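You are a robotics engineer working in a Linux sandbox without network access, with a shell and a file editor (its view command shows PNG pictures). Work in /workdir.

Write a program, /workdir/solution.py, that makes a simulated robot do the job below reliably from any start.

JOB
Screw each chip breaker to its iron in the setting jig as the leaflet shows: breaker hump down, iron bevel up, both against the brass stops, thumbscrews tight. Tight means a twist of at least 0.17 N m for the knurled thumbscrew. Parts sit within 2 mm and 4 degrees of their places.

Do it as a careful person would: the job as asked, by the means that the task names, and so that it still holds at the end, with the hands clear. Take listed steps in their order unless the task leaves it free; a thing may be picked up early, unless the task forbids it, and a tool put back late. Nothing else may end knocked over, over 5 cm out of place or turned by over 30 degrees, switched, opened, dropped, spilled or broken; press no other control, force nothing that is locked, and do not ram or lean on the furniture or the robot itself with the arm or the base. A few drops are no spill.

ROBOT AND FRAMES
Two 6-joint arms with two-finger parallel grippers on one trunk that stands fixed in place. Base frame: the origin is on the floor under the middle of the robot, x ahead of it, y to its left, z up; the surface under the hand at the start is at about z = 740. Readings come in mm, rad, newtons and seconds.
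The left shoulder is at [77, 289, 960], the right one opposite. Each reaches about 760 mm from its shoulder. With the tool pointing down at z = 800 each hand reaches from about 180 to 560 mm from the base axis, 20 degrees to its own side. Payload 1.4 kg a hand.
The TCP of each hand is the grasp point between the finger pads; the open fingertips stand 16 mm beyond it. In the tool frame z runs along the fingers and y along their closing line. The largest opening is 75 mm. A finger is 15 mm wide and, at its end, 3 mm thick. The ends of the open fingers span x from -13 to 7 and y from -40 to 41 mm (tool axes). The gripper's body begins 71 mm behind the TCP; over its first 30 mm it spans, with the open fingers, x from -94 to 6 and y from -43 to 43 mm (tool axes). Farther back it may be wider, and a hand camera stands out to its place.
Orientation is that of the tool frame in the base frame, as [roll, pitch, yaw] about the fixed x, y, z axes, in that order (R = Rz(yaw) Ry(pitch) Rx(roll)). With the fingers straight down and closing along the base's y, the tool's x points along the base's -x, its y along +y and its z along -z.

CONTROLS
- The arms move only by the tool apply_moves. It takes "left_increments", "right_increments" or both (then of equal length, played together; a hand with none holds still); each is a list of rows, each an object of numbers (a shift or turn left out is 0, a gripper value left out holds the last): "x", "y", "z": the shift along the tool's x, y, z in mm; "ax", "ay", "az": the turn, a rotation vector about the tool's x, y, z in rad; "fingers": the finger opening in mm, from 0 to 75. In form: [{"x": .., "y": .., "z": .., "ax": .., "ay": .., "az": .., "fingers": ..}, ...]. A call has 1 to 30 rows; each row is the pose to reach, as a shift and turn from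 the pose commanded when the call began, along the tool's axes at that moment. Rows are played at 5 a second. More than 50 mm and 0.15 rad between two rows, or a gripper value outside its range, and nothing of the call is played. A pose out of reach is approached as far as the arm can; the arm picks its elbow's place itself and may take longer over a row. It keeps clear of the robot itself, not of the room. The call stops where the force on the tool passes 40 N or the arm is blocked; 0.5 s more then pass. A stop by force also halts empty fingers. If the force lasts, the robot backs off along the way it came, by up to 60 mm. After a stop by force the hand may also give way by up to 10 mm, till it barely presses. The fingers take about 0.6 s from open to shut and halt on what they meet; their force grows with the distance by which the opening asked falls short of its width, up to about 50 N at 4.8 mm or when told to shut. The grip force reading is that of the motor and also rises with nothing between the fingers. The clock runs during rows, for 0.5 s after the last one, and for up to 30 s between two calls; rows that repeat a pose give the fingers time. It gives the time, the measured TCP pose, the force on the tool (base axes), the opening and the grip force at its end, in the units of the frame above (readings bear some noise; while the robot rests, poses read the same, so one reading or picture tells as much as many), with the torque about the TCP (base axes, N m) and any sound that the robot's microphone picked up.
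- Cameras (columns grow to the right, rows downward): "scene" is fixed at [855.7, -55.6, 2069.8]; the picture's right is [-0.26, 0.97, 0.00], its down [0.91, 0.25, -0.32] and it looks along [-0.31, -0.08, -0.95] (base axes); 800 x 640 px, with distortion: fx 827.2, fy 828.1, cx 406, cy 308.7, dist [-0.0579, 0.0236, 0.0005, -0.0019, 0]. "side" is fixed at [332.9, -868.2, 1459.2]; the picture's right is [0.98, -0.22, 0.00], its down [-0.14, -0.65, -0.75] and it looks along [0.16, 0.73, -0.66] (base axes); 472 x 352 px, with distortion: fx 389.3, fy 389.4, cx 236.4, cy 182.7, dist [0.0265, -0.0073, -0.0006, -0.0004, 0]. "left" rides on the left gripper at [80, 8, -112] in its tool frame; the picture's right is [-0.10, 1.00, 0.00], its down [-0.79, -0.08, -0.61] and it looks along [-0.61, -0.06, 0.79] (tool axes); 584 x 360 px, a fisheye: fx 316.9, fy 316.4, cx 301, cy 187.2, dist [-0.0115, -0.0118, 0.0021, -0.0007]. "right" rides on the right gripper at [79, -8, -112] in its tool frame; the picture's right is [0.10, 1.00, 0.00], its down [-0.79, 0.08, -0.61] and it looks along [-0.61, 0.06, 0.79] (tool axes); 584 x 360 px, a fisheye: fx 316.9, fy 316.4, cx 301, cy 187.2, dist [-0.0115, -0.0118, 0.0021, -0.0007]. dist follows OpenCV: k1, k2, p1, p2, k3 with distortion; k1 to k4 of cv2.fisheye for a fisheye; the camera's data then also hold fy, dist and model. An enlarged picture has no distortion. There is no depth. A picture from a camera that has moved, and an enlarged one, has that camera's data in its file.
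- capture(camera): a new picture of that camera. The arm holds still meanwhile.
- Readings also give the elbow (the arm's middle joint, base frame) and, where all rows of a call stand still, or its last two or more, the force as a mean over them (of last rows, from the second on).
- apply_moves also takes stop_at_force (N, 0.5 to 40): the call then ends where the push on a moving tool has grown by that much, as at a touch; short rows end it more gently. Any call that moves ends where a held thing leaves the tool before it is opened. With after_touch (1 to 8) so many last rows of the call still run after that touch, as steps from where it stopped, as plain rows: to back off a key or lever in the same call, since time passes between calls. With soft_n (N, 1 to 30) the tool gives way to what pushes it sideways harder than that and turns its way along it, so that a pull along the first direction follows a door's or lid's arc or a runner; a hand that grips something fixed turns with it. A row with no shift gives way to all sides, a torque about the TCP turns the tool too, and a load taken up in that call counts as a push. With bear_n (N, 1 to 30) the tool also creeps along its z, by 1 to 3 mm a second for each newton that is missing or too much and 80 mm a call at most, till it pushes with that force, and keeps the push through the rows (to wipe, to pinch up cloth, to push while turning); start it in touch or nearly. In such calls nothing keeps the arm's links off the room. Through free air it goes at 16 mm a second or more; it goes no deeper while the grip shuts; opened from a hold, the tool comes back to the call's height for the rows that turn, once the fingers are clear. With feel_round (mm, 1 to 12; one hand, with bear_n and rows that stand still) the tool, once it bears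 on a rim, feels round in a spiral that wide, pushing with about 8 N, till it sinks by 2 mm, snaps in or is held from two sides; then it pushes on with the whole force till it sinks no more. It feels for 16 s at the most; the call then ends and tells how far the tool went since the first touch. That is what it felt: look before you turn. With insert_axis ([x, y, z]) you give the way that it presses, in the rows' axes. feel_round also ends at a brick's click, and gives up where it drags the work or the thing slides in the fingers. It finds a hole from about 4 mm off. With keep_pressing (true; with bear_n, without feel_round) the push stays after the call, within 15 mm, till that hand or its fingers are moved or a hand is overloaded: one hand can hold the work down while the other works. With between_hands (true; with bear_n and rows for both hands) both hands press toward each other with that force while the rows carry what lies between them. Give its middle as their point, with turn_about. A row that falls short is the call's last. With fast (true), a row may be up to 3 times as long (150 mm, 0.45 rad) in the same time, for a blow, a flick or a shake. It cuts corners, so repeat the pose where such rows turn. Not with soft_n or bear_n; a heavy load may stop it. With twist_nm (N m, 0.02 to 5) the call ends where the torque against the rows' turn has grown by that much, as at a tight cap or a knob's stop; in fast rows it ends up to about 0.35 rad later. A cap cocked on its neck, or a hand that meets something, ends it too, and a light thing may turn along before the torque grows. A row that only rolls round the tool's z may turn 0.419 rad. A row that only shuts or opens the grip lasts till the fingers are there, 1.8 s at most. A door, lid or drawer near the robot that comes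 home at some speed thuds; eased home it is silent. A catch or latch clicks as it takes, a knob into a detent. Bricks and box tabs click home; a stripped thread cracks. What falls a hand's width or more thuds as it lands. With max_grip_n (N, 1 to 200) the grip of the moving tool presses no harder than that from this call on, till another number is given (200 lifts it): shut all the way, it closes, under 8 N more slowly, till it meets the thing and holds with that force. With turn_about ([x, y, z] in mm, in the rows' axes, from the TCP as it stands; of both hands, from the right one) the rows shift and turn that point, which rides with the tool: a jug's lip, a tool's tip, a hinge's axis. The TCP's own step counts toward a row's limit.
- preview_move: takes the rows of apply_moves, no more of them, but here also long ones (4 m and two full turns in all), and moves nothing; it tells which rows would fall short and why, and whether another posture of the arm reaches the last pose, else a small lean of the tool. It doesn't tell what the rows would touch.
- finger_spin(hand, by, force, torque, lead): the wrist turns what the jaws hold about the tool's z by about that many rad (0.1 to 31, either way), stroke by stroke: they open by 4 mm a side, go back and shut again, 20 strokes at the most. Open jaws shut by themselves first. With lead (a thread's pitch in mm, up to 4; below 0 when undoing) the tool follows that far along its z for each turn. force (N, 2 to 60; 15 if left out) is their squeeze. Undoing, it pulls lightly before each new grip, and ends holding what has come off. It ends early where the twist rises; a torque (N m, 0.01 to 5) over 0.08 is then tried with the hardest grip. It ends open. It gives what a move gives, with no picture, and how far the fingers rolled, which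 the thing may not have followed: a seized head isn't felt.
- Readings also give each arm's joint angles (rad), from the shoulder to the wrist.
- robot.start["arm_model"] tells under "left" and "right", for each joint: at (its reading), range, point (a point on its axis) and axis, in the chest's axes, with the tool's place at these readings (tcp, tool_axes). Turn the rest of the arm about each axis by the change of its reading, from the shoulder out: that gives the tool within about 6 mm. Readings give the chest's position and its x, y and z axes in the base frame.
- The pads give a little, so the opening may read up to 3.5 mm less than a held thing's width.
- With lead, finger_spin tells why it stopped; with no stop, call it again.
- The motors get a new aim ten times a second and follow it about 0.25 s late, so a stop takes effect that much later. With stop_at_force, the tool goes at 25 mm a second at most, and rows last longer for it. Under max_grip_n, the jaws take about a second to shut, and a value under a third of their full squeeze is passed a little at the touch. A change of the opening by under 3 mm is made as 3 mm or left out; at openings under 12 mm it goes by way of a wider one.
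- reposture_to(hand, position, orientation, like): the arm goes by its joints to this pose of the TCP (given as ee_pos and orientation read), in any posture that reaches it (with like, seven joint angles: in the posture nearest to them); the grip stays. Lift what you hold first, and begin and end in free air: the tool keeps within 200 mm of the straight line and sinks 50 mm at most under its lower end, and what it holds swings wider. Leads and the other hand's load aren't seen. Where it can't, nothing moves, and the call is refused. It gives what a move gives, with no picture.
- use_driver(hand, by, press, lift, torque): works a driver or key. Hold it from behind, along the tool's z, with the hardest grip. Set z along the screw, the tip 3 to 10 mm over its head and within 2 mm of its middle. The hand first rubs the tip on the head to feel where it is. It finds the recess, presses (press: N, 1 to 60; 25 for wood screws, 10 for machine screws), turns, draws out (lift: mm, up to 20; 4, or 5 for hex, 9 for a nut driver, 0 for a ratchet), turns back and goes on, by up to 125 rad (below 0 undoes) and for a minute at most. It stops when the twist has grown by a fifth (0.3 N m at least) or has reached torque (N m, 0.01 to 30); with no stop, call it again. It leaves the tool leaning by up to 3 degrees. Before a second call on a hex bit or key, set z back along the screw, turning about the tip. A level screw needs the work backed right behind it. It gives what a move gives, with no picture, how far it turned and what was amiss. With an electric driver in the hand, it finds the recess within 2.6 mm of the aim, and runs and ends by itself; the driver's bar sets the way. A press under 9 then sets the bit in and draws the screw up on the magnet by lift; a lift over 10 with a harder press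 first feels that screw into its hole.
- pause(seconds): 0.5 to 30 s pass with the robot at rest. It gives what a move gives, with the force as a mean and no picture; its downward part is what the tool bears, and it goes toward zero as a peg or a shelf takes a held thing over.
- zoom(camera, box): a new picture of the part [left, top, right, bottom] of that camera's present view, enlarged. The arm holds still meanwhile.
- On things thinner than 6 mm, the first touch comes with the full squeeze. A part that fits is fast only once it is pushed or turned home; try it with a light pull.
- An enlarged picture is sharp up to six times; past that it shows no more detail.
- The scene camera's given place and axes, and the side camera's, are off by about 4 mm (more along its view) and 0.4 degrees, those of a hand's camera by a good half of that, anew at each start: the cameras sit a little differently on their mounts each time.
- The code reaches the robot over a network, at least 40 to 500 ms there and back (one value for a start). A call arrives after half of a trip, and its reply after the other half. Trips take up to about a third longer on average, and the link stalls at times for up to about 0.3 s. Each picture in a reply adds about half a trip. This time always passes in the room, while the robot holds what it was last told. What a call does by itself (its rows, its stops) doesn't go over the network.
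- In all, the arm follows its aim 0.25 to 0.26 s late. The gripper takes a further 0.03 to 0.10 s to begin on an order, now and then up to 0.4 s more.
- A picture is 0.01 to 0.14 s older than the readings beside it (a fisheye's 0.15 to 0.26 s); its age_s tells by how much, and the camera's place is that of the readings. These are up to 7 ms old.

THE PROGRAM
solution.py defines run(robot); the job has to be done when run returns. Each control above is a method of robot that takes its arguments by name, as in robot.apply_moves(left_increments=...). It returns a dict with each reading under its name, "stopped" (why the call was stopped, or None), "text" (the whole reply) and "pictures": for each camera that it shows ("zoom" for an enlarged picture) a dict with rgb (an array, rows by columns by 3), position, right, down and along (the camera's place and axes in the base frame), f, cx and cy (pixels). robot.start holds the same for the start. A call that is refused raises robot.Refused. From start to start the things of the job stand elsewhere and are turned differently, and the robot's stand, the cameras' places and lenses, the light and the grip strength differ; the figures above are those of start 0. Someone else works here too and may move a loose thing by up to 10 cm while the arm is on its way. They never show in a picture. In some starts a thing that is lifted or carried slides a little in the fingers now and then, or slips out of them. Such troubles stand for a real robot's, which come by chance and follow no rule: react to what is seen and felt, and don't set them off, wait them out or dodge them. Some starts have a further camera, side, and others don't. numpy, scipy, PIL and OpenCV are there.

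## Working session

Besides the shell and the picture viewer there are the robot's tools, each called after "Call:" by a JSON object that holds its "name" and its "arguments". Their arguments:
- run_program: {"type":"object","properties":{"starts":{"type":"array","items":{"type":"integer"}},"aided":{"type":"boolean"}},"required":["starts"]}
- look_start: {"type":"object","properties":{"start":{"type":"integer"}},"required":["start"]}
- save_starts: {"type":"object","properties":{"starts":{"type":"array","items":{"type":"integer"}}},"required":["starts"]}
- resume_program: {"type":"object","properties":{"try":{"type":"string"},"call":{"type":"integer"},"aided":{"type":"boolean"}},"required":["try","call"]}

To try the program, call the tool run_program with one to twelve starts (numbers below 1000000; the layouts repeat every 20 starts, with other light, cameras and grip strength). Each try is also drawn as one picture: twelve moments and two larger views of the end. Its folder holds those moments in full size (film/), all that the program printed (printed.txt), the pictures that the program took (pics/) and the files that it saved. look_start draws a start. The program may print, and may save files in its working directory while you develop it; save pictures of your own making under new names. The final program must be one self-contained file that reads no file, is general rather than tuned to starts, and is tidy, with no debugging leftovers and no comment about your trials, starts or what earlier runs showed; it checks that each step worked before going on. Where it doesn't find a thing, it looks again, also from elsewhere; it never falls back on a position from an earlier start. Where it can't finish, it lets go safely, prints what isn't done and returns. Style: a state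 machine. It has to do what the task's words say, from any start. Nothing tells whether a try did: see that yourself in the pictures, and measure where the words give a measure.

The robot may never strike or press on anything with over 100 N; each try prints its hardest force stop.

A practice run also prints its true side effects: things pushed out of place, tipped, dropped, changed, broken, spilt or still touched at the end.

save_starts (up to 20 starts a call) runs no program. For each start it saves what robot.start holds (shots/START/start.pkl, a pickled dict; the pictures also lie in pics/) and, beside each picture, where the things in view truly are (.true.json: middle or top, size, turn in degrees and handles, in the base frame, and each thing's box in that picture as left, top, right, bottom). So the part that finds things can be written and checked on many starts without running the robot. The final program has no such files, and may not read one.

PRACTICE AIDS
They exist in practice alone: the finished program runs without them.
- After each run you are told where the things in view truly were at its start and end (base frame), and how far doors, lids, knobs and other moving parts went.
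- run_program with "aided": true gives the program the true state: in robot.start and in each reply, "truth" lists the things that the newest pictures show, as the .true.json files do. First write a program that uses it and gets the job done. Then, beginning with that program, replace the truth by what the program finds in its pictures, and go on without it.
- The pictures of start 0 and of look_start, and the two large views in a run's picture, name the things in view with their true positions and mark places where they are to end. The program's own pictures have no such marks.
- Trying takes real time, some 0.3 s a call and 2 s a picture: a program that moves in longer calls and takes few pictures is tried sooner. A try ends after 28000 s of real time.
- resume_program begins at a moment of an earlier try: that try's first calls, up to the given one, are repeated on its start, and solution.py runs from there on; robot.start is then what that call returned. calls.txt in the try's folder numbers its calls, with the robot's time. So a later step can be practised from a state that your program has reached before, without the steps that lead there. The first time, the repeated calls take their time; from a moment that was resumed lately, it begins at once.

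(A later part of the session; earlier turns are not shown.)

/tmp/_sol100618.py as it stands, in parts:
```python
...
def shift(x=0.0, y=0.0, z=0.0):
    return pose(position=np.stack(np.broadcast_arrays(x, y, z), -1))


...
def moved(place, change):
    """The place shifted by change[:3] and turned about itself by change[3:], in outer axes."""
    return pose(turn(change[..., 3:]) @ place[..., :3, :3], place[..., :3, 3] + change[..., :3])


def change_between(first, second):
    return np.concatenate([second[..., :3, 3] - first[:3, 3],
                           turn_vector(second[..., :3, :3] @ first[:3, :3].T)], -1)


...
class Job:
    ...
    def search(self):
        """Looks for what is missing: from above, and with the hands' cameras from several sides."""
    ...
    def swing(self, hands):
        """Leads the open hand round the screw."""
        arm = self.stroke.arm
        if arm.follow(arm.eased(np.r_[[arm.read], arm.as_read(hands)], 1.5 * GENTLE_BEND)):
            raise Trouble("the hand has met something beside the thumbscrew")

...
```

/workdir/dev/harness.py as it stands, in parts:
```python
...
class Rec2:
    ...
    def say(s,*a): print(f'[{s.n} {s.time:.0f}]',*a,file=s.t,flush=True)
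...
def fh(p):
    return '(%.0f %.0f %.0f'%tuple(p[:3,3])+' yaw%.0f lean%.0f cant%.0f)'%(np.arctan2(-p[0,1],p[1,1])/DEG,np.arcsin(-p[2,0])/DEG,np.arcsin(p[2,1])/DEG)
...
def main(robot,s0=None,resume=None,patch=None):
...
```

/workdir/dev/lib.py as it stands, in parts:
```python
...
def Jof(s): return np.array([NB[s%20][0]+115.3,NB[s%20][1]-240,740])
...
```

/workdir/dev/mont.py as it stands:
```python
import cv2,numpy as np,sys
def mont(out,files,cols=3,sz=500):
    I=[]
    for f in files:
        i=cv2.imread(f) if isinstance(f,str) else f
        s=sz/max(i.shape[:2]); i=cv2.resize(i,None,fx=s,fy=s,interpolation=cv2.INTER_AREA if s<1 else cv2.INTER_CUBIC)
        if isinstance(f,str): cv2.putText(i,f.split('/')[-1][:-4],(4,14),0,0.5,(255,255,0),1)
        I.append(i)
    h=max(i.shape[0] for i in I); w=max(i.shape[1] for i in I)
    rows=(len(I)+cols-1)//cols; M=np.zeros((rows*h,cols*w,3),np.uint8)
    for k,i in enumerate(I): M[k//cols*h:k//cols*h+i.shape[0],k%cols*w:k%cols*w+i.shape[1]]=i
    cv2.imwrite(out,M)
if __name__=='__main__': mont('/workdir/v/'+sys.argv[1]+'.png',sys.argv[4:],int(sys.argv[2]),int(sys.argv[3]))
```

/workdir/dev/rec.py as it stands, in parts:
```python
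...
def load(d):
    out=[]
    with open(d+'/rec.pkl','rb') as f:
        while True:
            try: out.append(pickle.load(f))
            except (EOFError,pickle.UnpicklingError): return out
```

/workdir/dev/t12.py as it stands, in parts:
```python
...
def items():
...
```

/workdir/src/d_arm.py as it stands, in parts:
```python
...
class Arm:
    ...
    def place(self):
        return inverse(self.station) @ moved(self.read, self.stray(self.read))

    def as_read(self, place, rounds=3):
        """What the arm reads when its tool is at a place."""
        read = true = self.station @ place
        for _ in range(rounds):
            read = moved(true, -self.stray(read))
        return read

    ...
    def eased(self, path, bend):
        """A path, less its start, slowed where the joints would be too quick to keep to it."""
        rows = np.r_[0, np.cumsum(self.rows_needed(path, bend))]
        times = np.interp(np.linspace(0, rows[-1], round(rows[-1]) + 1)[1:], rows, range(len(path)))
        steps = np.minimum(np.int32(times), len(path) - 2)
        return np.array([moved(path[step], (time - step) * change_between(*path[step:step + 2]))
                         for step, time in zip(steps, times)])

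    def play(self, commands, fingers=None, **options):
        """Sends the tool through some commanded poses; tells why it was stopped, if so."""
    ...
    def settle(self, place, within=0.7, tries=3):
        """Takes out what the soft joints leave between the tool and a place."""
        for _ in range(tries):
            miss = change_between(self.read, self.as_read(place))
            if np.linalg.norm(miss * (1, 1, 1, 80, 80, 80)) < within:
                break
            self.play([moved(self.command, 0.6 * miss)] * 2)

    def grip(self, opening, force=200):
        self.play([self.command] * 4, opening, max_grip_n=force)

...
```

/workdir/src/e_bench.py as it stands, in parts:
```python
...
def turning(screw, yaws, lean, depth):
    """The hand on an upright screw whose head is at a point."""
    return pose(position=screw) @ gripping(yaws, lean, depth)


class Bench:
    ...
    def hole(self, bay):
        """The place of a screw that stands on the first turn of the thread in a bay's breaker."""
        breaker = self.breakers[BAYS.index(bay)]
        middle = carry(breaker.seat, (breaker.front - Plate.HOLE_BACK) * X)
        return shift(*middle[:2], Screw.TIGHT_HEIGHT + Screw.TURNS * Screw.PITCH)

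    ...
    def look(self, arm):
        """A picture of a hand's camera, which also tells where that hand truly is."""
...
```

```bash
cd /workdir/dev; cat stub.py; cat > t34.py <<'E'
from harness import *
for n,k,d in load('/workdir/runs/037_start138'):
    if k=='call' and d[2].get('truth') and n>600:
        for x in d[2]['truth']:
            if 'screw' in x['name']: print(x)
        print([k for k in d[2]]); break
E
python3 t34.py; tail -5 ../runs/037_start138/printed.txt; grep -n "stroke" ../runs/037_start138/log.txt | sed -n '9,18p' | cut -c1-150
```

```text
import sys; sys.path.insert(0,'/workdir/dev')
from harness import main
def run(robot): main(robot)
{'name': 'knurled thumbscrew', 'centre': [550.0, -218.0, 771.0], 'size': [23.0, 23.0, 17.0], 'yaw': 31.0, 'tilt': 0, 'foot_top_z': [763.0, 780.0]}
{'name': 'knurled thumbscrew', 'centre': [379.0, -69.0, 749.0], 'size': [23.0, 23.0, 17.0], 'yaw': -168.0, 'tilt': 46, 'foot_top_z': [734.0, 763.0]}
{'name': 'knurled thumbscrew', 'centre': [550.0, -130.0, 771.0], 'size': [23.0, 23.0, 17.0], 'yaw': 87.0, 'tilt': 0, 'foot_top_z': [763.0, 780.0]}
['stopped', 'time_s', 'left_ee_pos', 'left_orientation', 'left_force', 'left_wrist_torque', 'left_grip_width', 'left_gripper_force', 'left_joint angles', 'left_elbow', 'right_ee_pos', 'right_orientation', 'right_force', 'right_wrist_torque', 'right_grip_width', 'right_gripper_force', 'right_joint angles', 'right_elbow', "right joints allow a turn about the tool's z of", 'chest position', 'chest axes', 'truth']
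troubles 0 moves 12 seated 6 tight 3 t 1462
217:[416 670]   stroke 2.52 (-77 -87 47 yaw-44 lean12 cant-0) T [ 0.   -0.09  0.09] F [-8. -2.  3.] true(-75 -88 32 y43 t0 top40)
219:[422 684]   stroke 2.83 (-75 -89 47 yaw-43 lean12 cant-0) T [ 0.01 -0.02  0.39] F [-2. -1.  2.] true(-75 -88 31 y305 t0 top40)
221:[428 697]   stroke 3.14 (-74 -87 47 yaw33 lean13 cant-1) T [-0.02  0.21  0.17] F [7. 0. 5.] true(-75 -88 31 y296 t0 top40)
224:[437 709]   stroke 3.24 (-77 -90 47 yaw34 lean12 cant-0) T [-0.1   0.29  0.24] F [8. 1. 2.] true(-75 -88 31 y268 t0 top40)
226:[444 719]   stroke 3.33 (-76 -89 47 yaw34 lean12 cant-0) T [0.05 0.29 0.25] F [ 7. -1.  5.] true(-75 -88 31 y246 t0 top40)
228:[450 729]   stroke 3.43 (-78 -91 46 yaw34 lean12 cant-0) T [ 0.02 -0.19  0.13] F [-10.  -2.   5.] true(-75 -88 31 y213 t0 top40)
230:[457 739]   stroke 3.53 (-72 -87 47 yaw35 lean13 cant-0) T [0.13 0.17 0.26] F [6. 0. 4.] true(-75 -88 31 y211 t0 top40)
233:[466 751]   stroke 3.62 (-73 -88 47 yaw36 lean13 cant-1) T [0.01 0.01 0.57] F [-5. -1.  6.] true(-75 -88 31 y211 t0 top40)
235:[472 760]   stroke 3.71 (-73 -88 48 yaw35 lean13 cant-1) T [0.06 0.17 0.49] F [5. 0. 6.] true(-75 -88 31 y211 t0 top40)
264:[528 831]   stroke 0.00 (-77 2 49 yaw-42 lean12 cant-0) T [0.1  0.05 0.04] F [-5. -2.  3.] true(-75 0 34 y222 t0 top43)
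```

```bash
cd /workdir/dev; grep -n "REACH_SCREW" ../runs/037_start138/log.txt; sed -n '340,345p' ../runs/037_start138/calls.txt | cut -c1-160; python3 mock.py 4 0.01 | tail -3; ./sm m_start4
```

```text
194:[348 524] REACH_SCREW
259:[516 810] REACH_SCREW
332:[701 1126] REACH_SCREW
340 515.9 s apply_moves
341 516.9 s apply_moves
342 517.9 s apply_moves
343 520.1 s apply_moves
344 521.5 s apply_moves
345 523.1 s apply_moves
troubles 1 moves 16 seated 6 tight 3 t 1186
m_start4 30:wBr 59:DnBl 73:nBr 102:DmBl 117:mBr 147:mIr 173:mIr 199:DwIr 209:wIr 235:DnIr 246:nIr 273:nIr <283 the held thing left the tool> [283 carry the right arm didn't get there: the held thing left the tool] 285:search 292:nIr 320:Sr 346:T 439:Sr 465:T 581:Sr 607:T END troubles 1 moves 16 tight 3 real 36 cpu 36 t=1186 learnfail 0
```

```bash
cd /workdir/dev; cat > x1.py <<'E'
from harness import *
import lib
def patch(job,R):
    B=job.bench; old=Job.turn_screw
    def tru():
        s=job.screw; c=[x for x in R.truth if 'screw' in x['name']]; J0=Jof(138)
        x=min(c,key=lambda x:np.linalg.norm(x['centre']-J0-s.place[:3,3])); return 'y%.0f t%s z%s'%(x['yaw'],x['tilt'],x['foot_top_z'])
    def turn_screw(self):
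        screw,arm=self.screw,self.stroke.arm
        if screw.turns<2.7: return old(self)
        _,_,lean,depth,yaws=self.stroke
        c=B.hole(screw.bay)[:3,3]-3*Z
        for rep,(g,n) in enumerate(((42,45),(42,20),(42,20),(42,20),(200,20),(200,20),(200,20),(25,15))):
            hands=turning(c,yaws[0]-np.arange(n+1)*2.5*DEG,lean,depth)
            B.look(arm); arm.settle(hands[0],within=1.2,tries=2); arm.grip(0,g)
            arm.play([shift(z=-BEARING)@arm.command]*2)
            path=arm.as_read(hands); lead=change_between(path[0],arm.command)
            for k,cmd in enumerate(moved(path[1:],lead)):
                arm.play([cmd]); R.say('X',rep,k,'%.1f'%arm.opening,fh(arm.place),'T',arm.torque.round(2),'F',arm.force.round(0),tru())
            arm.play([shift(z=BEARING)@arm.command]*4,screw.opening); R.say('X open',tru())
            self.swing(np.r_[shift(z=2)@hands[::-2],hands[:1]]); R.say('X back',tru())
        return None
    Job.turn_screw=turn_screw
E
cat > ../solution.py <<'E'
import sys; sys.path.insert(0,'/workdir/dev')
from x1 import *
def run(robot): main(robot,138,resume=('037_start138',348),patch=patch)
E
```

```text
(no output)
```

Call:
{"name": "resume_program", "arguments": {"try": "037_start138", "call": 348, "aided": true}}

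```text
start 138: the program ran to its end; ended at 905 s after 311 calls; force stops 0; side effects: none; picture: runs/038_start138/film.png
truly, at the start (base frame, mm): narrow chip breaker middle [510.0, 110.0, 756.0], turned -90.0 degrees; narrow plane iron middle [599.0, -399.0, 757.0], turned -92.0 degrees; medium chip breaker middle [600.0, 110.0, 756.0], turned -90.0 degrees; medium plane iron middle [416.0, -400.0, 757.0], turned -90.0 degrees; wide chip breaker middle [420.0, 110.0, 756.0], turned -90.0 degrees; wide plane iron middle [510.0, -400.0, 757.0], turned -90.0 degrees; knurled thumbscrew middle [332.0, 20.0, 749.0], turned -169.0 degrees; knurled thumbscrew middle [379.0, -69.0, 749.0], turned -168.0 degrees; knurled thumbscrew middle [350.0, -279.0, 749.0], turned 132.0 degrees; plane knob middle [510.0, 320.0, 774.0], turned -90.0 degrees; plane frog middle [395.0, 382.0, 752.0], turned -90.0 degrees; plane handle middle [510.0, 406.0, 805.0], turned -90.0 degrees; knurled handle bolt middle [610.0, 315.0, 812.0], turned -90.0 degrees; steel knob ring middle [385.0, 510.0, 744.0], turned -90.0 degrees
truly, at the end (base frame, mm): narrow chip breaker middle [566.0, -50.0, 764.0], turned 180.0 degrees; narrow plane iron middle [546.0, -50.0, 768.0], turned -180.0 degrees; medium chip breaker middle [565.0, -130.0, 764.0], turned 180.0 degrees; medium plane iron middle [541.0, -130.0, 768.0], turned -180.0 degrees; wide chip breaker middle [566.0, -218.0, 764.0], turned 179.0 degrees; wide plane iron middle [536.0, -218.0, 768.0], turned 180.0 degrees; knurled thumbscrew middle [550.0, -218.0, 771.0], turned 23.0 degrees; knurled thumbscrew middle [379.0, -69.0, 749.0], turned -168.0 degrees; knurled thumbscrew middle [350.0, -279.0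, 749.0], turned 132.0 degrees; chip breaker leaflet middle [821.0, -97.0, 873.0], turned -84.0 degrees; plane frog middle [395.0, 382.0, 752.0], turned -90.0 degrees; steel knob ring middle [385.0, 510.0, 744.0], turned -90.0 degrees; plane handle middle [510.0, 406.0, 805.0], turned -90.0 degrees; plane knob middle [510.0, 320.0, 774.0], turned -90.0 degrees; grey plane body middle [510.0, 640.0, 776.0], turned -90.0 degrees; knurled handle bolt middle [610.0, 315.0, 812.0], turned -90.0 degrees
troubles 0 moves 10 seated 6 tight 0 t 905
```

```bash
cd /workdir/dev; grep " X " ../runs/038_start138/log.txt | sed 's/\[[0-9]* [0-9]*\] X //; s/lean1. cant-\?[0-9]//; s/z\[763.0, 780.0\]//' | awk 'NR>30' | head -80 | cut -c1-110
```

```text
0 30 21.6 (-78 -88 46 yaw-9 ) T [-0.03  0.01  0.1 ] F [-5. -1.  5.] y146 t0 
0 31 21.6 (-77 -89 46 yaw-11 ) T [-0.11  0.12  0.13] F [-2. -0.  5.] y143 t0 
0 32 21.6 (-77 -89 46 yaw-13 ) T [-0.09  0.11  0.12] F [-2. -0.  6.] y141 t0 
0 33 21.6 (-78 -88 46 yaw-16 ) T [-0.11  0.12  0.21] F [-6. -2.  5.] y138 t0 
0 34 21.6 (-78 -88 46 yaw-18 ) T [-0.06  0.16  0.16] F [-3. -0.  6.] y136 t0 
0 35 21.6 (-78 -88 47 yaw-21 ) T [ 0.03 -0.12  0.13] F [-1. -1.  4.] y134 t0 
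0 36 21.6 (-78 -87 47 yaw-23 ) T [-0.13  0.18  0.11] F [5. 1. 7.] y131 t0 
0 37 21.6 (-77 -88 47 yaw-26 ) T [-0.06  0.23  0.13] F [5. 1. 6.] y129 t0 
0 38 21.6 (-77 -88 47 yaw-28 ) T [-0.17  0.14  0.15] F [5. 1. 6.] y127 t0 
0 39 21.6 (-77 -87 46 yaw-31 ) T [ 0.08 -0.21  0.17] F [-8. -1.  5.] y124 t0 
0 40 21.6 (-77 -88 47 yaw-33 ) T [-0.21  0.32  0.11] F [5. 2. 5.] y122 t0 
0 41 21.6 (-77 -87 46 yaw-36 ) T [ 0.11 -0.13  0.13] F [-6. -2.  5.] y119 t0 
0 42 21.6 (-77 -87 47 yaw-38 ) T [-0.13  0.17  0.14] F [5. 1. 6.] y117 t0 
0 43 21.6 (-77 -87 47 yaw-41 ) T [-0.04  0.19  0.12] F [-3. -1.  3.] y114 t0 
0 44 21.6 (-77 -88 46 yaw-43 ) T [-0.19  0.28  0.16] F [4. 1. 8.] y112 t0 
open y112 t0 
back y112 t0 
1 0 21.1 (-76 -90 48 yaw67 ) T [0.04 0.24 0.28] F [ 6. -0.  8.] y112 t0 
1 1 21.1 (-76 -90 48 yaw65 ) T [0.01 0.1  0.34] F [ 4. -0.  7.] y112 t0 
1 2 21.2 (-77 -91 48 yaw63 ) T [-0.11 -0.1   0.48] F [-5. -1.  7.] y112 t0 
1 3 21.4 (-77 -90 48 yaw62 ) T [-0.01  0.06  0.5 ] F [-0. -2.  6.] y112 t0 
1 4 21.4 (-77 -91 48 yaw59 ) T [0.06 0.18 0.55] F [ 5. -0.  9.] y111 t0 
1 5 21.5 (-77 -91 48 yaw56 ) T [0.04 0.09 0.48] F [ 1. -1.  6.] y111 t0 
1 6 21.6 (-77 -90 48 yaw54 ) T [0.04 0.09 0.44] F [3. 1. 7.] y111 t0 
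1 7 21.6 (-76 -89 48 yaw51 ) T [0.04 0.1  0.42] F [-5. -2.  4.] y111 t0 
1 8 21.6 (-76 -89 48 yaw48 ) T [0.03 0.1  0.42] F [5. 0. 7.] y111 t0 
1 9 21.6 (-76 -89 48 yaw45 ) T [-0.03  0.11  0.36] F [4. 1. 7.] y111 t0 
1 10 21.4 (-75 -89 48 yaw43 ) T [0.01 0.   0.29] F [-6. -2.  5.] y111 t0 
1 11 21.4 (-75 -88 48 yaw40 ) T [0.01 0.04 0.26] F [5. 0. 7.] y111 t0 
1 12 21.2 (-76 -88 48 yaw38 ) T [0.06 0.17 0.23] F [-3. -1.  4.] y111 t0 
1 13 21.1 (-76 -88 48 yaw35 ) T [ 0.03 -0.06  0.34] F [-7. -2.  5.] y111 t0 
1 14 21.2 (-75 -88 48 yaw33 ) T [ 0.03 -0.08  0.46] F [-6. -1.  6.] y110 t0 
1 15 21.4 (-75 -88 48 yaw31 ) T [ 0.04 -0.08  0.48] F [-7. -2.  6.] y110 t0 
1 16 21.4 (-75 -89 47 yaw29 ) T [ 0.09 -0.08  0.47] F [-8. -1.  6.] y110 t0 
1 17 21.4 (-75 -89 48 yaw27 ) T [0.1  0.03 0.48] F [-4. -2.  5.] y110 t0 
1 18 21.5 (-75 -88 48 yaw24 ) T [0.07 0.11 0.51] F [1. 0. 7.] y110 t0 
1 19 21.6 (-75 -89 48 yaw21 ) T [-0.02  0.08  0.44] F [ 6. -0.  7.] y110 t0 
open y110 t0 
back y110 t0 
2 0 21.2 (-76 -90 47 yaw67 ) T [0.   0.02 0.21] F [2. 0. 7.] y110 t0 
2 1 21.1 (-76 -90 47 yaw65 ) T [ 0.04 -0.19  0.24] F [-9. -2.  4.] y110 t0 
2 2 21.1 (-76 -90 47 yaw63 ) T [-0.01  0.05  0.34] F [ 3. -0.  6.] y110 t0 
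2 3 21.2 (-76 -90 47 yaw61 ) T [0.01 0.1  0.4 ] F [4. 0. 5.] y109 t0 
2 4 21.4 (-76 -90 47 yaw59 ) T [0.   0.06 0.49] F [-4. -2.  5.] y109 t0 
2 5 21.4 (-76 -90 47 yaw57 ) T [0.04 0.17 0.53] F [3. 0. 5.] y109 t0 
2 6 21.5 (-76 -90 46 yaw54 ) T [0.02 0.08 0.48] F [-3. -1.  5.] y109 t0 
2 7 21.6 (-75 -90 47 yaw51 ) T [0.04 0.06 0.46] F [-4. -1.  5.] y109 t0 
2 8 21.6 (-75 -90 47 yaw48 ) T [-0.05  0.06  0.42] F [-2. -0.  6.] y109 t0 
2 9 21.6 (-75 -90 47 yaw46 ) T [0.   0.1  0.39] F [-1. -0.  6.] y109 t0 
2 10 21.6 (-75 -90 47 yaw43 ) T [ 0.02 -0.02  0.36] F [-5. -0.  3.] y108 t0 
2 11 21.4 (-75 -90 47 yaw40 ) T [0.05 0.23 0.22] F [6. 0. 9.] y108 t0 
2 12 21.4 (-76 -89 46 yaw37 ) T [0.05 0.08 0.3 ] F [-5. -2.  5.] y108 t0 
2 13 21.2 (-76 -89 47 yaw35 ) T [0.03 0.08 0.28] F [3. 1. 6.] y108 t0 
2 14 21.1 (-76 -90 47 yaw33 ) T [0.04 0.06 0.29] F [-1. -1.  3.] y108 t0 
2 15 21.2 (-76 -89 47 yaw31 ) T [0.08 0.21 0.41] F [ 8. -0.  5.] y108 t0 
2 16 21.4 (-76 -89 47 yaw29 ) T [-0.01  0.09  0.56] F [-4. -2.  5.] y108 t0 
2 17 21.4 (-75 -89 47 yaw27 ) T [0.   0.06 0.47] F [-2. -0.  6.] y108 t0 
2 18 21.5 (-75 -89 47 yaw24 ) T [0.05 0.15 0.6 ] F [8. 0. 6.] y108 t0 
2 19 21.6 (-75 -89 47 yaw21 ) T [0.08 0.18 0.5 ] F [7. 0. 4.] y108 t0 
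open y108 t0 
back y108 t0 
3 0 21.4 (-76 -91 47 yaw67 ) T [-0.02  0.12  0.19] F [4. 1. 7.] y108 t0 
3 1 21.2 (-76 -90 47 yaw64 ) T [ 0.03 -0.08  0.24] F [-6. -2.  4.] y108 t0 
3 2 21.1 (-76 -90 47 yaw62 ) T [0.02 0.15 0.26] F [ 5. -0.  7.] y108 t0 
3 3 21.2 (-76 -90 47 yaw61 ) T [0.05 0.13 0.36] F [-1. -1.  5.] y107 t0 
3 4 21.2 (-76 -90 47 yaw58 ) T [0.01 0.15 0.48] F [-4. -1.  7.] y107 t0 
3 5 21.4 (-76 -91 47 yaw56 ) T [-0.03  0.12  0.54] F [-0. -0.  6.] y107 t0 
3 6 21.4 (-76 -91 47 yaw54 ) T [0.03 0.16 0.54] F [-2. -0.  5.] y107 t0 
3 7 21.5 (-76 -90 47 yaw51 ) T [0.03 0.09 0.46] F [-6. -2.  5.] y107 t0 
3 8 21.6 (-75 -90 47 yaw49 ) T [0.01 0.09 0.43] F [-3. -0.  4.] y107 t0 
3 9 21.6 (-75 -90 47 yaw46 ) T [0.   0.17 0.41] F [6. 1. 6.] y107 t0 
3 10 21.6 (-75 -90 47 yaw43 ) T [-0.04  0.36  0.3 ] F [6. 1. 5.] y107 t0 
3 11 21.5 (-74 -89 47 yaw40 ) T [0.   0.11 0.32] F [5. 0. 6.] y106 t0 
3 12 21.4 (-74 -89 47 yaw38 ) T [0.02 0.08 0.3 ] F [-4.  0.  3.] y106 t0 
3 13 21.4 (-74 -89 47 yaw35 ) T [0.05 0.15 0.23] F [5. 1. 6.] y106 t0 
3 14 21.2 (-74 -89 47 yaw33 ) T [0.01 0.14 0.24] F [4. 1. 5.] y106 t0 
3 15 21.1 (-74 -89 47 yaw30 ) T [-0.1   0.03  0.31] F [-5.  1.  3.] y106 t0 
3 16 21.2 (-74 -89 47 yaw28 ) T [0.05 0.07 0.37] F [-4. -1.  4.] y106 t0 
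3 17 21.4 (-74 -89 47 yaw26 ) T [0.04 0.13 0.48] F [ 1. -1.  5.] y106 t0 
3 18 21.4 (-73 -89 47 yaw24 ) T [0.1  0.13 0.51] F [ 0. -0.  4.] y106 t0 
```

```bash
cd /workdir/dev; cat > t35.py <<'E'
import re,sys,numpy as np
rows={}
for l in open(sys.argv[1]):
    m=re.search(r'X (\d+) (\d+) ([\d.]+) \((\S+) (\S+) (\S+) yaw(\S+) .* T \[(.*?)\] F \[(.*?)\] y(\S+) t(\S+)',l)
    if m: rows.setdefault(m[1],[]).append((float(m[3]),np.array(m[8].split(),float)[2],float(m[10]),np.array(m[9].split(),float)[2]))
for k,r in rows.items():
    r=np.array(r); print(k,'T',' '.join('%2.0f'%(x*100) for x in r[:,1])); print('  y',' '.join('%2.0f'%((r[0,2]-x)%360) for x in r[:,2]),'from',r[0,2]); print('  o',' '.join('%2.0f'%((x-20)*10) for x in r[:,0]))
E
python3 t35.py ../runs/038_start138/log.txt; grep "stroke\|TEXT" ../runs/038_start138/log.txt | tail -4 | cut -c1-150
```

```text
0 T  2  7 10  9  4  2  9  2 10  4  9  5 16 10 13  5  5  4  8  7 10  7  5  8 11 13 15  9 12  9 10 13 12 21 16 13 11 13 15 17 11 13 14 12 16
  y  0  2  5  7 10 12 15 17 19 22 24 27 29 32 34 37 39 41 44 46 49 51 54 56 58 61 64 66 68 71 73 76 78 81 83 85 88 90 92 95 97 100 102 105 107 from -141.0
  o 16 16 16 16 16 16 16 16 16 16 16 16 16 16 16 16 16 16 16 16 16 16 16 16 16 16 16 16 16 16 16 16 16 16 16 16 16 16 16 16 16 16 16 16 16
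1 T 28 34 48 50 55 48 44 42 42 36 29 26 23 34 46 48 47 48 51 44
  y  0  0  0  0  1  1  1  1  1  1  1  1  1  1  2  2  2  2  2  2 from 112.0
  o 11 11 12 14 14 15 16 16 16 16 14 14 12 11 12 14 14 14 15 16
2 T 21 24 34 40 49 53 48 46 42 39 36 22 30 28 29 41 56 47 60 50
  y  0  0  0  1  1  1  1  1  1  1  2  2  2  2  2  2  2  2  2  2 from 110.0
  o 12 11 11 12 14 14 15 16 16 16 16 14 14 12 11 12 14 14 15 16
3 T 19 24 26 36 48 54 54 46 43 41 30 32 30 23 24 31 37 48 51 56
  y  0  0  0  1  1  1  1  1  1  1  1  2  2  2  2  2  2  2  2  2 from 108.0
  o 14 12 11 12 12 14 14 15 16 16 16 15 14 14 12 11 12 14 14 15
4 T 28 45 26 37 62 75 80 88 83 79 66 49 61 57 41 52 45 58 70 72
  y  0  0  0  1  1  1  1  2  2  2  2  3  3  3  3  3  3  4  4  4 from 106.0
  o 11 10 10  9  9 10 10 10 11 14 14 14 14 14 12 10  9  9 10 11
5 T 23 39 32 33 42 41 50 79 69 76 71 71 54 54 36 38 37 31 49 55
  y  0  0  0  0  0  0  0  1  1  1  1  2  2  2  2  2  2  2  2  2 from 102.0
  o 14 14 12 11 10 10 10 10 11 11 14 14 14 14 14 12 10 10  9 10
6 T 30 45 14 13 16 22 13 14 15 21 18 21 18 21 19 19 19 21 19 24
  y  0  0  3  6  9 11 13 15 18 20 23 25 27 30 32 35 37 40 42 44 from 100.0
  o 14 14 14 14 14 14 14 14 14 14 14 14 14 14 14 14 14 14 14 14
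7 T 32 21 21 18 24 20 19 26 25 25 26 19 25 17 20
  y  0  2  4  7  9 12 14 16 18 21 23 26 28 30 33 from 56.0
  o 14 15 15 15 15 15 15 15 15 15 15 15 15 15 15
[398 626]   stroke 1.57 (-77 -87 46 yaw-45 lean12 cant-0) T [-0.02 -0.03  0.12] F [-8. -1.  3.] true(-75 -88 33 y20 t0 top41)
[404 641]   stroke 1.89 (-77 -87 46 yaw-45 lean12 cant-0) T [ 0.   -0.16  0.12] F [-9. -2.  3.] true(-75 -88 32 y268 t0 top41)
[412 657]   stroke 2.20 (-76 -88 47 yaw-45 lean12 cant-0) T [ 0.04 -0.1   0.08] F [6. 1. 6.] true(-75 -88 32 y154 t0 top40)
[418 672]   stroke 2.52 (-77 -86 46 yaw-45 lean12 cant-0) T [-0.09  0.05  0.12] F [-6. -1.  5.] true(-75 -88 32 y41 t0 top40)
```

```bash
cd /workdir/dev; grep " X [56] " ../runs/038_start138/log.txt | sed 's/\[[0-9]* [0-9]*\] X //; s/lean1. cant-\?[0-9]//; s/z\[763.0, 780.0\]//' | sed -n '17,28p' | cut -c1-110
cat > x1.py <<'E'
from harness import *
import lib
S0=138
def patch(job,R):
    B=job.bench; old=Job.turn_screw; J0=Jof(S0); st=dict(y=None,sum=0.)
    def tru():
        s=job.screw; c=[x for x in R.truth if 'screw' in x['name']]
        x=min(c,key=lambda x:np.linalg.norm(x['centre']-J0-s.place[:3,3]))
        if st['y'] is not None: st['sum']+=((st['y']-x['yaw']+180)%360-180)/360
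        st['y']=x['yaw']; 
        return '%.3f t%s z%s'%(st['sum'],x['tilt'],x['centre'][2])
    def stroke(self,y0,deg,g,bear,tag):
        screw,arm=self.screw,self.stroke.arm
        _,_,lean,depth,yaws=self.stroke
        c=B.hole(screw.bay)[:3,3]-3*Z
        hands=turning(c,y0-np.linspace(0,deg,int(abs(deg)/6)+2)*DEG,lean,depth)
        now=np.arctan2(-arm.place[0,1],arm.place[1,1])
        self.swing(turning(c+2*Z,np.linspace(now,y0,int(abs(now-y0)/DEG/6)+2),lean,depth))
        arm.go(hands[0],pace=4); arm.settle(hands[0],within=1.0,tries=3); arm.grip(0,g); f0=arm.force[2]
        arm.play([shift(z=-bear)@arm.command]*2); f1=arm.force[2]; tru(); a=st['sum']
        path=arm.as_read(hands); lead=change_between(path[0],arm.command)
        arm.play(list(moved(arm.eased(path,GENTLE_BEND),lead))); t=tru()
        R.say('X',tag,'g',g,'bear',bear,'from %.3f to'%a,t,'adv %.0f of %.0f'%((st['sum']-a)*360,deg),'Tz %.2f'%arm.torque[2],'Fz %.0f %.0f %.0f'%(f0,f1,arm.force[2]),'hz %.1f'%arm.place[2,3])
        arm.play([shift(z=bear)@arm.command]*4,screw.opening)
    def turn_screw(self):
        screw,arm=self.screw,self.stroke.arm
        if screw.turns<2.7: tru(); return old(self)
        tru(); yaws=self.stroke.yaws
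        for rep in range(3):
          for g,bear in ((42,4),(42,0),(42,-4),(42,10),(22,4),(22,0),(22,-4),(200,0)):
            B.look(arm)
            stroke(self,yaws[0],(3.3-st['sum'])*360 if st['sum']>2.99 else 112,g,bear,'fwd')
            for _ in range(3):
                if st['sum']>3.0: stroke(self,yaws[-1],-min((st['sum']-2.97)*360+3,112),200,-2,'  back')
        return None
    Job.turn_screw=turn_screw
E
```

```text
5 16 21.0 (-76 -90 47 yaw28 ) T [0.09 0.05 0.37] F [4. 1. 6.] y100 t0 
5 17 21.0 (-76 -90 46 yaw26 ) T [0.04 0.35 0.31] F [-3. -2.  4.] y100 t0 
5 18 20.9 (-76 -90 47 yaw24 ) T [0.06 0.17 0.49] F [ 5. -0.  6.] y100 t0 
5 19 21.0 (-76 -90 46 yaw22 ) T [0.06 0.14 0.55] F [-7. -1.  4.] y100 t0 
6 0 21.4 (-75 -90 46 yaw68 ) T [ 0.03 -0.03  0.3 ] F [4. 1. 4.] y100 t0 
6 1 21.4 (-76 -91 46 yaw66 ) T [0.07 0.41 0.45] F [-4. -3.  4.] y100 t0 
6 2 21.4 (-76 -90 47 yaw62 ) T [0.05 0.5  0.14] F [7. 0. 4.] y97 t0 
6 3 21.4 (-76 -91 46 yaw60 ) T [0.01 0.33 0.13] F [6. 1. 5.] y94 t0 
6 4 21.4 (-76 -90 46 yaw57 ) T [0.06 0.33 0.16] F [ 5. -1.  5.] y91 t0 
6 5 21.4 (-76 -90 47 yaw54 ) T [-0.01  0.33  0.22] F [7. 1. 2.] y89 t0 
6 6 21.4 (-76 -90 46 yaw52 ) T [-0.01 -0.22  0.13] F [-10.  -1.   4.] y87 t0 
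6 7 21.4 (-76 -90 46 yaw50 ) T [0.03 0.24 0.14] F [ 3. -0.  5.] y85 t0 
```

Call:
{"name": "resume_program", "arguments": {"try": "037_start138", "call": 348, "aided": true}}

```text
start 138: the program ran to its end; ended at 1561 s after 593 calls; force stops 0; side effects: none; picture: runs/039_start138/film.png
truly, at the start (base frame, mm): narrow chip breaker middle [510.0, 110.0, 756.0], turned -90.0 degrees; narrow plane iron middle [599.0, -399.0, 757.0], turned -92.0 degrees; medium chip breaker middle [600.0, 110.0, 756.0], turned -90.0 degrees; medium plane iron middle [416.0, -400.0, 757.0], turned -90.0 degrees; wide chip breaker middle [420.0, 110.0, 756.0], turned -90.0 degrees; wide plane iron middle [510.0, -400.0, 757.0], turned -90.0 degrees; knurled thumbscrew middle [332.0, 20.0, 749.0], turned -169.0 degrees; knurled thumbscrew middle [379.0, -69.0, 749.0], turned -168.0 degrees; knurled thumbscrew middle [350.0, -279.0, 749.0], turned 132.0 degrees; plane knob middle [510.0, 320.0, 774.0], turned -90.0 degrees; plane frog middle [395.0, 382.0, 752.0], turned -90.0 degrees; plane handle middle [510.0, 406.0, 805.0], turned -90.0 degrees; knurled handle bolt middle [610.0, 315.0, 812.0], turned -90.0 degrees; steel knob ring middle [385.0, 510.0, 744.0], turned -90.0 degrees
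truly, at the end (base frame, mm): narrow chip breaker middle [566.0, -50.0, 764.0], turned 180.0 degrees; narrow plane iron middle [546.0, -50.0, 768.0], turned -180.0 degrees; medium chip breaker middle [565.0, -130.0, 764.0], turned 180.0 degrees; medium plane iron middle [541.0, -130.0, 768.0], turned -180.0 degrees; wide chip breaker middle [566.0, -218.0, 764.0], turned -180.0 degrees; wide plane iron middle [536.0, -218.0, 768.0], turned -180.0 degrees; knurled thumbscrew middle [550.0, -218.0, 771.0], turned 173.0 degrees; knurled thumbscrew middle [379.0, -69.0, 749.0], turned -168.0 degrees; knurled thumbscrew middle [350.0, -279.0, 749.0], turned 132.0 degrees; plane frog middle [395.0, 382.0, 752.0], turned -90.0 degrees; chip breaker leaflet middle [821.0, -97.0, 873.0], turned -84.0 degrees; steel knob ring middle [385.0, 510.0, 744.0], turned -90.0 degrees; plane handle middle [510.0, 406.0, 805.0], turned -90.0 degrees; plane knob middle [510.0, 320.0, 774.0], turned -90.0 degrees; grey plane body middle [510.0, 640.0, 776.0], turned -90.0 degrees; knurled handle bolt middle [610.0, 315.0, 812.0], turned -90.0 degrees
troubles 0 moves 10 seated 6 tight 0 t 1561
```

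```bash
cd /workdir/dev; grep " X \|TROUBLE\|CRASH\|TEXT" ../runs/039_start138/log.txt | sed 's/\[[0-9]* [0-9]*\] X //' | cut -c1-120 | head -70
```

```text
fwd g 42 bear 4 from 2.825 to 3.108 t0 z771.0 adv 102 of 112 Tz 0.17 Fz 1 4 3 hz 46.8
  back g 200 bear -2 from 3.108 to 2.972 t0 z772.0 adv -49 of -53 Tz -0.05 Fz -0 -1 -2 hz 48.3
fwd g 42 bear 0 from 2.972 to 3.092 t0 z771.0 adv 43 of 112 Tz -0.01 Fz 0 -1 -0 hz 49.6
  back g 200 bear -2 from 3.092 to 2.964 t0 z772.0 adv -46 of -47 Tz -0.06 Fz 2 -1 -1 hz 48.1
fwd g 42 bear -4 from 2.964 to 3.089 t1 z772.0 adv 45 of 112 Tz 0.54 Fz 1 -3 -4 hz 49.4
  back g 200 bear -2 from 3.089 to 2.989 t0 z772.0 adv -36 of -46 Tz -0.06 Fz 2 -1 -3 hz 48.6
fwd g 42 bear 10 from 2.989 to 3.208 t0 z771.0 adv 79 of 112 Tz 0.14 Fz 0 13 9 hz 44.9
  back g 200 bear -2 from 3.208 to 3.206 t0 z771.0 adv -1 of -89 Tz -0.44 Fz 2 -1 -4 hz 48.6
  back g 200 bear -2 from 3.206 to 3.203 t0 z771.0 adv -1 of -88 Tz -0.43 Fz 0 -0 -0 hz 48.4
  back g 200 bear -2 from 3.203 to 3.200 t0 z772.0 adv -1 of -87 Tz -0.43 Fz 1 -2 -4 hz 48.4
fwd g 22 bear 4 from 3.200 to 3.217 t0 z771.0 adv 6 of 36 Tz 0.16 Fz 0 4 3 hz 46.6
  back g 200 bear -2 from 3.217 to 3.214 t0 z772.0 adv -1 of -92 Tz -0.77 Fz 0 -2 -1 hz 48.3
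  back g 200 bear -2 from 3.214 to 3.211 t1 z772.0 adv -1 of -91 Tz -0.63 Fz -0 -1 -1 hz 49.1
  back g 200 bear -2 from 3.211 to 2.978 t0 z772.0 adv -84 of -90 Tz -0.09 Fz 1 -2 -0 hz 48.1
fwd g 22 bear 0 from 2.975 to 3.067 t0 z771.0 adv 33 of 112 Tz 0.19 Fz 0 -0 -1 hz 47.2
  back g 200 bear -2 from 3.064 to 2.961 t0 z772.0 adv -37 of -38 Tz -0.05 Fz 0 -2 -3 hz 48.8
fwd g 22 bear -4 from 2.961 to 3.053 t0 z773.0 adv 33 of 112 Tz 0.17 Fz 1 -3 -3 hz 50.3
  back g 200 bear -2 from 3.053 to 2.964 t0 z771.0 adv -32 of -33 Tz -0.08 Fz 1 -2 -2 hz 47.8
fwd g 200 bear 0 from 2.961 to 3.133 t0 z771.0 adv 62 of 112 Tz 0.40 Fz -0 -0 2 hz 47.6
[565 923] TEXT right hand out of reach, approached as far as the arm can: row 1 (row 1: the arm can't take that pose fro
  back g 200 bear -2 from 3.131 to 2.992 t0 z772.0 adv -50 of -62 Tz -0.07 Fz 1 -1 -3 hz 47.8
fwd g 42 bear 4 from 2.992 to 3.092 t0 z771.0 adv 36 of 111 Tz -0.03 Fz 1 5 1 hz 47.6
  back g 200 bear -2 from 3.092 to 2.983 t0 z771.0 adv -39 of -47 Tz -0.09 Fz 0 -2 -1 hz 48.2
fwd g 42 bear 0 from 2.983 to 3.200 t0 z771.0 adv 78 of 112 Tz 0.30 Fz 2 2 -0 hz 47.3
  back g 200 bear -2 from 3.200 to 3.194 t0 z771.0 adv -2 of -86 Tz -0.59 Fz 1 -2 -0 hz 49.3
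  back g 200 bear -2 from 3.194 to 2.983 t0 z772.0 adv -76 of -84 Tz -0.06 Fz 1 -1 -2 hz 47.7
fwd g 42 bear -4 from 2.983 to 3.092 t0 z772.0 adv 39 of 112 Tz 0.44 Fz -0 -3 -4 hz 49.6
  back g 200 bear -2 from 3.089 to 2.961 t0 z772.0 adv -46 of -47 Tz -0.06 Fz 1 -2 -1 hz 48.2
fwd g 42 bear 10 from 2.964 to 3.197 t0 z771.0 adv 84 of 112 Tz 0.18 Fz -1 13 12 hz 45.6
  back g 200 bear -2 from 3.197 to 3.192 t0 z771.0 adv -2 of -85 Tz -0.53 Fz 1 -1 0 hz 48.3
  back g 200 bear -2 from 3.192 to 3.189 t1 z772.0 adv -1 of -83 Tz -0.66 Fz 2 1 1 hz 48.3
  back g 200 bear -2 from 3.189 to 3.186 t1 z772.0 adv -1 of -82 Tz -0.79 Fz 0 -2 -3 hz 48.8
fwd g 22 bear 4 from 3.186 to 3.211 t0 z771.0 adv 9 of 41 Tz 0.17 Fz 0 3 4 hz 46.6
  back g 200 bear -2 from 3.211 to 3.206 t0 z771.0 adv -2 of -90 Tz -0.54 Fz 1 -1 -0 hz 48.3
  back g 200 bear -2 from 3.208 to 3.203 t0 z771.0 adv -2 of -88 Tz -0.42 Fz 1 -3 0 hz 49.1
  back g 200 bear -2 from 3.206 to 3.200 t0 z771.0 adv -2 of -87 Tz -0.41 Fz 3 -2 1 hz 47.9
fwd g 22 bear 0 from 3.200 to 3.203 t0 z771.0 adv 1 of 36 Tz 0.20 Fz 1 1 -0 hz 47.3
  back g 200 bear -2 from 3.203 to 3.200 t0 z771.0 adv -1 of -87 Tz 0.00 Fz 1 -2 -1 hz 51.4
  back g 200 bear -2 from 3.200 to 3.194 t0 z772.0 adv -2 of -86 Tz -0.52 Fz 0 -2 -4 hz 47.9
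  back g 200 bear -2 from 3.194 to 3.192 t1 z772.0 adv -1 of -84 Tz -0.59 Fz -0 -1 -2 hz 49.1
fwd g 22 bear -4 from 3.194 to 3.203 t0 z772.0 adv 3 of 39 Tz 0.24 Fz 0 -3 -2 hz 49.6
  back g 200 bear -2 from 3.203 to 3.197 t0 z771.0 adv -2 of -87 Tz -0.41 Fz 0 -2 -1 hz 48.1
  back g 200 bear -2 from 3.200 to 3.194 t0 z772.0 adv -2 of -85 Tz -0.60 Fz 1 -1 -3 hz 48.3
  back g 200 bear -2 from 3.194 to 2.975 t0 z772.0 adv -79 of -84 Tz -0.09 Fz 1 -0 -1 hz 47.8
fwd g 200 bear 0 from 2.975 to 3.131 t0 z771.0 adv 56 of 112 Tz 0.36 Fz 1 0 -0 hz 48.0
  back g 200 bear -2 from 3.128 to 2.961 t0 z772.0 adv -60 of -61 Tz -0.06 Fz 0 0 -2 hz 48.3
fwd g 42 bear 4 from 2.961 to 3.244 t0 z771.0 adv 102 of 112 Tz 0.23 Fz 0 7 4 hz 46.5
  back g 200 bear -2 from 3.244 to 3.239 t0 z771.0 adv -2 of -102 Tz -0.47 Fz 2 -4 -1 hz 49.0
  back g 200 bear -2 from 3.239 to 3.236 t0 z771.0 adv -1 of -100 Tz -0.47 Fz 1 -2 -1 hz 48.1
  back g 200 bear -2 from 3.236 to 3.233 t1 z772.0 adv -1 of -99 Tz -0.61 Fz -0 -2 -1 hz 48.5
fwd g 42 bear 0 from 3.233 to 3.267 t0 z771.0 adv 12 of 24 Tz 0.20 Fz -1 -0 1 hz 47.2
  back g 200 bear -2 from 3.267 to 3.161 t0 z772.0 adv -38 of -110 Tz -0.78 Fz 0 -3 -4 hz 48.1
  back g 200 bear -2 from 3.161 to 3.156 t0 z771.0 adv -2 of -72 Tz -0.41 Fz 4 3 -2 hz 48.9
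  back g 200 bear -2 from 3.156 to 3.153 t0 z771.0 adv -1 of -70 Tz -0.58 Fz -0 -0 -2 hz 48.9
fwd g 42 bear -4 from 3.153 to 3.156 t1 z772.0 adv 1 of 53 Tz 0.49 Fz 1 -4 -2 hz 48.9
  back g 200 bear -2 from 3.156 to 3.150 t0 z771.0 adv -2 of -70 Tz -0.60 Fz 2 -1 -2 hz 48.7
  back g 200 bear -2 from 3.150 to 2.969 t0 z772.0 adv -65 of -68 Tz -0.08 Fz 1 -1 -3 hz 48.3
fwd g 42 bear 10 from 2.969 to 3.236 t0 z771.0 adv 96 of 112 Tz 0.33 Fz 2 11 9 hz 45.9
  back g 200 bear -2 from 3.236 to 2.978 t0 z772.0 adv -93 of -99 Tz -0.06 Fz 0 -3 -3 hz 48.2
fwd g 22 bear 4 from 2.978 to 3.153 t0 z771.0 adv 63 of 112 Tz 0.24 Fz 0 6 4 hz 46.6
  back g 200 bear -2 from 3.153 to 3.014 t0 z772.0 adv -50 of -69 Tz -0.09 Fz 1 -3 -1 hz 48.4
  back g 200 bear -2 from 3.014 to 2.964 t0 z772.0 adv -18 of -19 Tz -0.03 Fz -1 -2 -1 hz 48.1
fwd g 22 bear 0 from 2.964 to 3.056 t0 z771.0 adv 33 of 112 Tz 0.23 Fz 1 1 0 hz 47.7
  back g 200 bear -2 from 3.056 to 2.961 t0 z772.0 adv -34 of -34 Tz -0.06 Fz -1 -2 -2 hz 47.9
fwd g 22 bear -4 from 2.961 to 3.056 t0 z772.0 adv 34 of 112 Tz 0.23 Fz 3 -3 -2 hz 50.6
  back g 200 bear -2 from 3.056 to 2.961 t0 z771.0 adv -34 of -34 Tz -0.05 Fz -2 -0 -2 hz 49.0
fwd g 200 bear 0 from 2.961 to 3.139 t0 z771.0 adv 64 of 112 Tz 0.74 Fz -0 1 -1 hz 48.3
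  back g 200 bear -2 from 3.139 to 3.031 t0 z772.0 adv -39 of -64 Tz -0.18 Fz 1 -2 -4 hz 48.3
  back g 200 bear -2 from 3.031 to 2.964 t0 z771.0 adv -24 of -25 Tz -0.08 Fz 1 -1 0 hz 48.3
```

```bash
cd /workdir/dev; cat > t36.py <<'E'
from harness import *
for run in sys.argv[1:]:
    tr={}
    for n,k,d in load('/workdir/runs/'+run):
        if k=='call' and d[2].get('truth'):
            for x in d[2]['truth']:
                if 'screw' in x['name'] and 770<=x['centre'][2]<=775 and x['tilt']<3:
                    key=round(x['centre'][1]/40)
                    key=min(tr,key=lambda q:abs(q-x['centre'][1])) if tr and min(abs(q-x['centre'][1]) for q in tr)<10 else x['centre'][1]
                    s=tr.setdefault(key,dict(y=x['yaw'],sum=0,o=[]))
                    s['sum']+=((s['y']-x['yaw']+200)%360-200)/360; s['y']=x['yaw']
                    s['o'].append((round(s['sum'],2),x['centre'][2],*x['foot_top_z']))
    for k,s in tr.items():
        o=np.array(s['o']); print(run,k,'max',o[:,0].max())
        for c in (1,2,3): print('   ',' '.join('%d:%.2f-%.2f'%(v,o[o[:,c]==v,0].min(),o[o[:,c]==v,0].max()) for v in np.unique(o[:,c])[::-1]))
E
python3 t36.py 037_start120 037_start138 037_start127 | tail -36
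```

```text
037_start138 -218.0 max 3.36
    774:0.00-0.63 773:0.94-1.57 772:1.88-2.83 771:3.10-3.36
    766:0.00-0.00 765:0.31-1.26 764:1.26-2.20 763:2.51-3.36 762:3.35-3.36
    783:0.00-0.31 782:0.63-1.57 781:1.57-2.20 780:2.51-3.36
037_start138 -279.0 max 0.0
    773:0.00-0.00
    764:0.00-0.00
    781:0.00-0.00
037_start138 -130.0 max 3.45
    774:0.00-0.63 773:0.94-1.88 772:1.88-3.40 771:3.13-3.45
    766:0.00-0.00 765:0.31-0.94 764:1.25-2.20 763:2.51-3.45 762:3.34-3.45
    783:0.00-0.31 782:0.63-1.25 781:1.57-2.51 780:2.51-3.45
037_start138 -50.0 max 3.52
    774:0.00-1.24 773:0.99-1.74 772:1.99-3.51 771:2.98-3.52
    766:0.00-0.25 765:0.25-1.24 764:1.24-2.24 763:2.24-3.52 762:3.34-3.51
    783:0.00-0.50 782:0.50-1.49 781:1.49-2.24 780:2.49-3.52
037_start127 190.0 max 0.0
    772:0.00-0.00
    764:0.00-0.00 763:0.00-0.00
    781:0.00-0.00
037_start127 100.0 max 3.57
    774:0.00-0.63 773:0.94-1.88 772:1.88-2.82 771:3.14-3.57
    766:0.00-0.00 765:0.31-0.94 764:1.25-2.19 763:2.51-3.57 762:3.33-3.57
    783:0.00-0.31 782:0.63-1.57 781:1.57-2.19 780:2.51-3.57
037_start127 -141.0 max 0.0
    773:0.00-0.00
    764:0.00-0.00
    782:0.00-0.00 781:0.00-0.00
037_start127 -68.0 max 3.09
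    775:0.00-0.00 774:0.00-0.75 773:1.00-1.99 772:1.99-2.99 771:2.99-3.09
    766:0.00-0.00 765:0.25-1.25 764:1.25-2.24 763:2.24-3.09
    783:0.00-0.25 782:0.50-1.49 781:1.49-2.24 780:2.49-3.09
037_start127 20.0 max 0.0
    774:0.00-0.00
    766:0.00-0.00
    783:0.00-0.00
```

```bash
cd /workdir/dev; python3 - <<'E'
s=open('x1.py').read()
a=s.index("        for rep in range(3):"); b=s.index("        return None")
s=s[:a]+"""        for rep in range(6):
          for g,bear in ((200,10),(200,18),(42,10),(42,18),(200,4),(25,10)):
            if st['sum']>5.2: break
            B.look(arm)
            stroke(self,yaws[4],48,g,bear,'fwd')
"""+s[b:]
open('x1.py','w').write(s)
E
```

```text
(no output)
```

Call:
{"name": "resume_program", "arguments": {"try": "037_start138", "call": 348, "aided": true}}

```text
start 138: the program ran to its end; ended at 1133 s after 393 calls; force stops 0; side effects: cb iron2 is still touched; picture: runs/040_start138/film.png
truly, at the start (base frame, mm): narrow chip breaker middle [510.0, 110.0, 756.0], turned -90.0 degrees; narrow plane iron middle [599.0, -399.0, 757.0], turned -92.0 degrees; medium chip breaker middle [600.0, 110.0, 756.0], turned -90.0 degrees; medium plane iron middle [416.0, -400.0, 757.0], turned -90.0 degrees; wide chip breaker middle [420.0, 110.0, 756.0], turned -90.0 degrees; wide plane iron middle [510.0, -400.0, 757.0], turned -90.0 degrees; knurled thumbscrew middle [332.0, 20.0, 749.0], turned -169.0 degrees; knurled thumbscrew middle [379.0, -69.0, 749.0], turned -168.0 degrees; knurled thumbscrew middle [350.0, -279.0, 749.0], turned 132.0 degrees; plane knob middle [510.0, 320.0, 774.0], turned -90.0 degrees; plane frog middle [395.0, 382.0, 752.0], turned -90.0 degrees; plane handle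 middle [510.0, 406.0, 805.0], turned -90.0 degrees; knurled handle bolt middle [610.0, 315.0, 812.0], turned -90.0 degrees; steel knob ring middle [385.0, 510.0, 744.0], turned -90.0 degrees
truly, at the end (base frame, mm): narrow chip breaker middle [566.0, -50.0, 764.0], turned 180.0 degrees; narrow plane iron middle [546.0, -50.0, 768.0], turned -180.0 degrees; medium chip breaker middle [565.0, -130.0, 764.0], turned 180.0 degrees; medium plane iron middle [541.0, -130.0, 768.0], turned -180.0 degrees; wide chip breaker middle [566.0, -218.0, 764.0], turned -180.0 degrees; wide plane iron middle [536.0, -218.0, 768.0], turned 180.0 degrees; knurled thumbscrew middle [550.0, -218.0, 771.0], turned -44.0 degrees; knurled thumbscrew middle [379.0, -69.0, 749.0], turned -168.0 degrees; knurled thumbscrew middle [350.0, -279.0, 749.0], turned 132.0 degrees; chip breaker leaflet middle [821.0, -97.0, 873.0], turned -84.0 degrees; plane frog middle [395.0, 382.0, 752.0], turned -90.0 degrees; steel knob ring middle [385.0, 510.0, 744.0], turned -90.0 degrees; plane handle middle [510.0, 406.0, 805.0], turned -90.0 degrees; plane knob middle [510.0, 320.0, 774.0], turned -90.0 degrees; grey plane body middle [510.0, 640.0, 776.0], turned -90.0 degrees; knurled handle bolt middle [610.0, 315.0, 812.0], turned -90.0 degrees
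troubles 0 moves 10 seated 6 tight 0 t 1133
```

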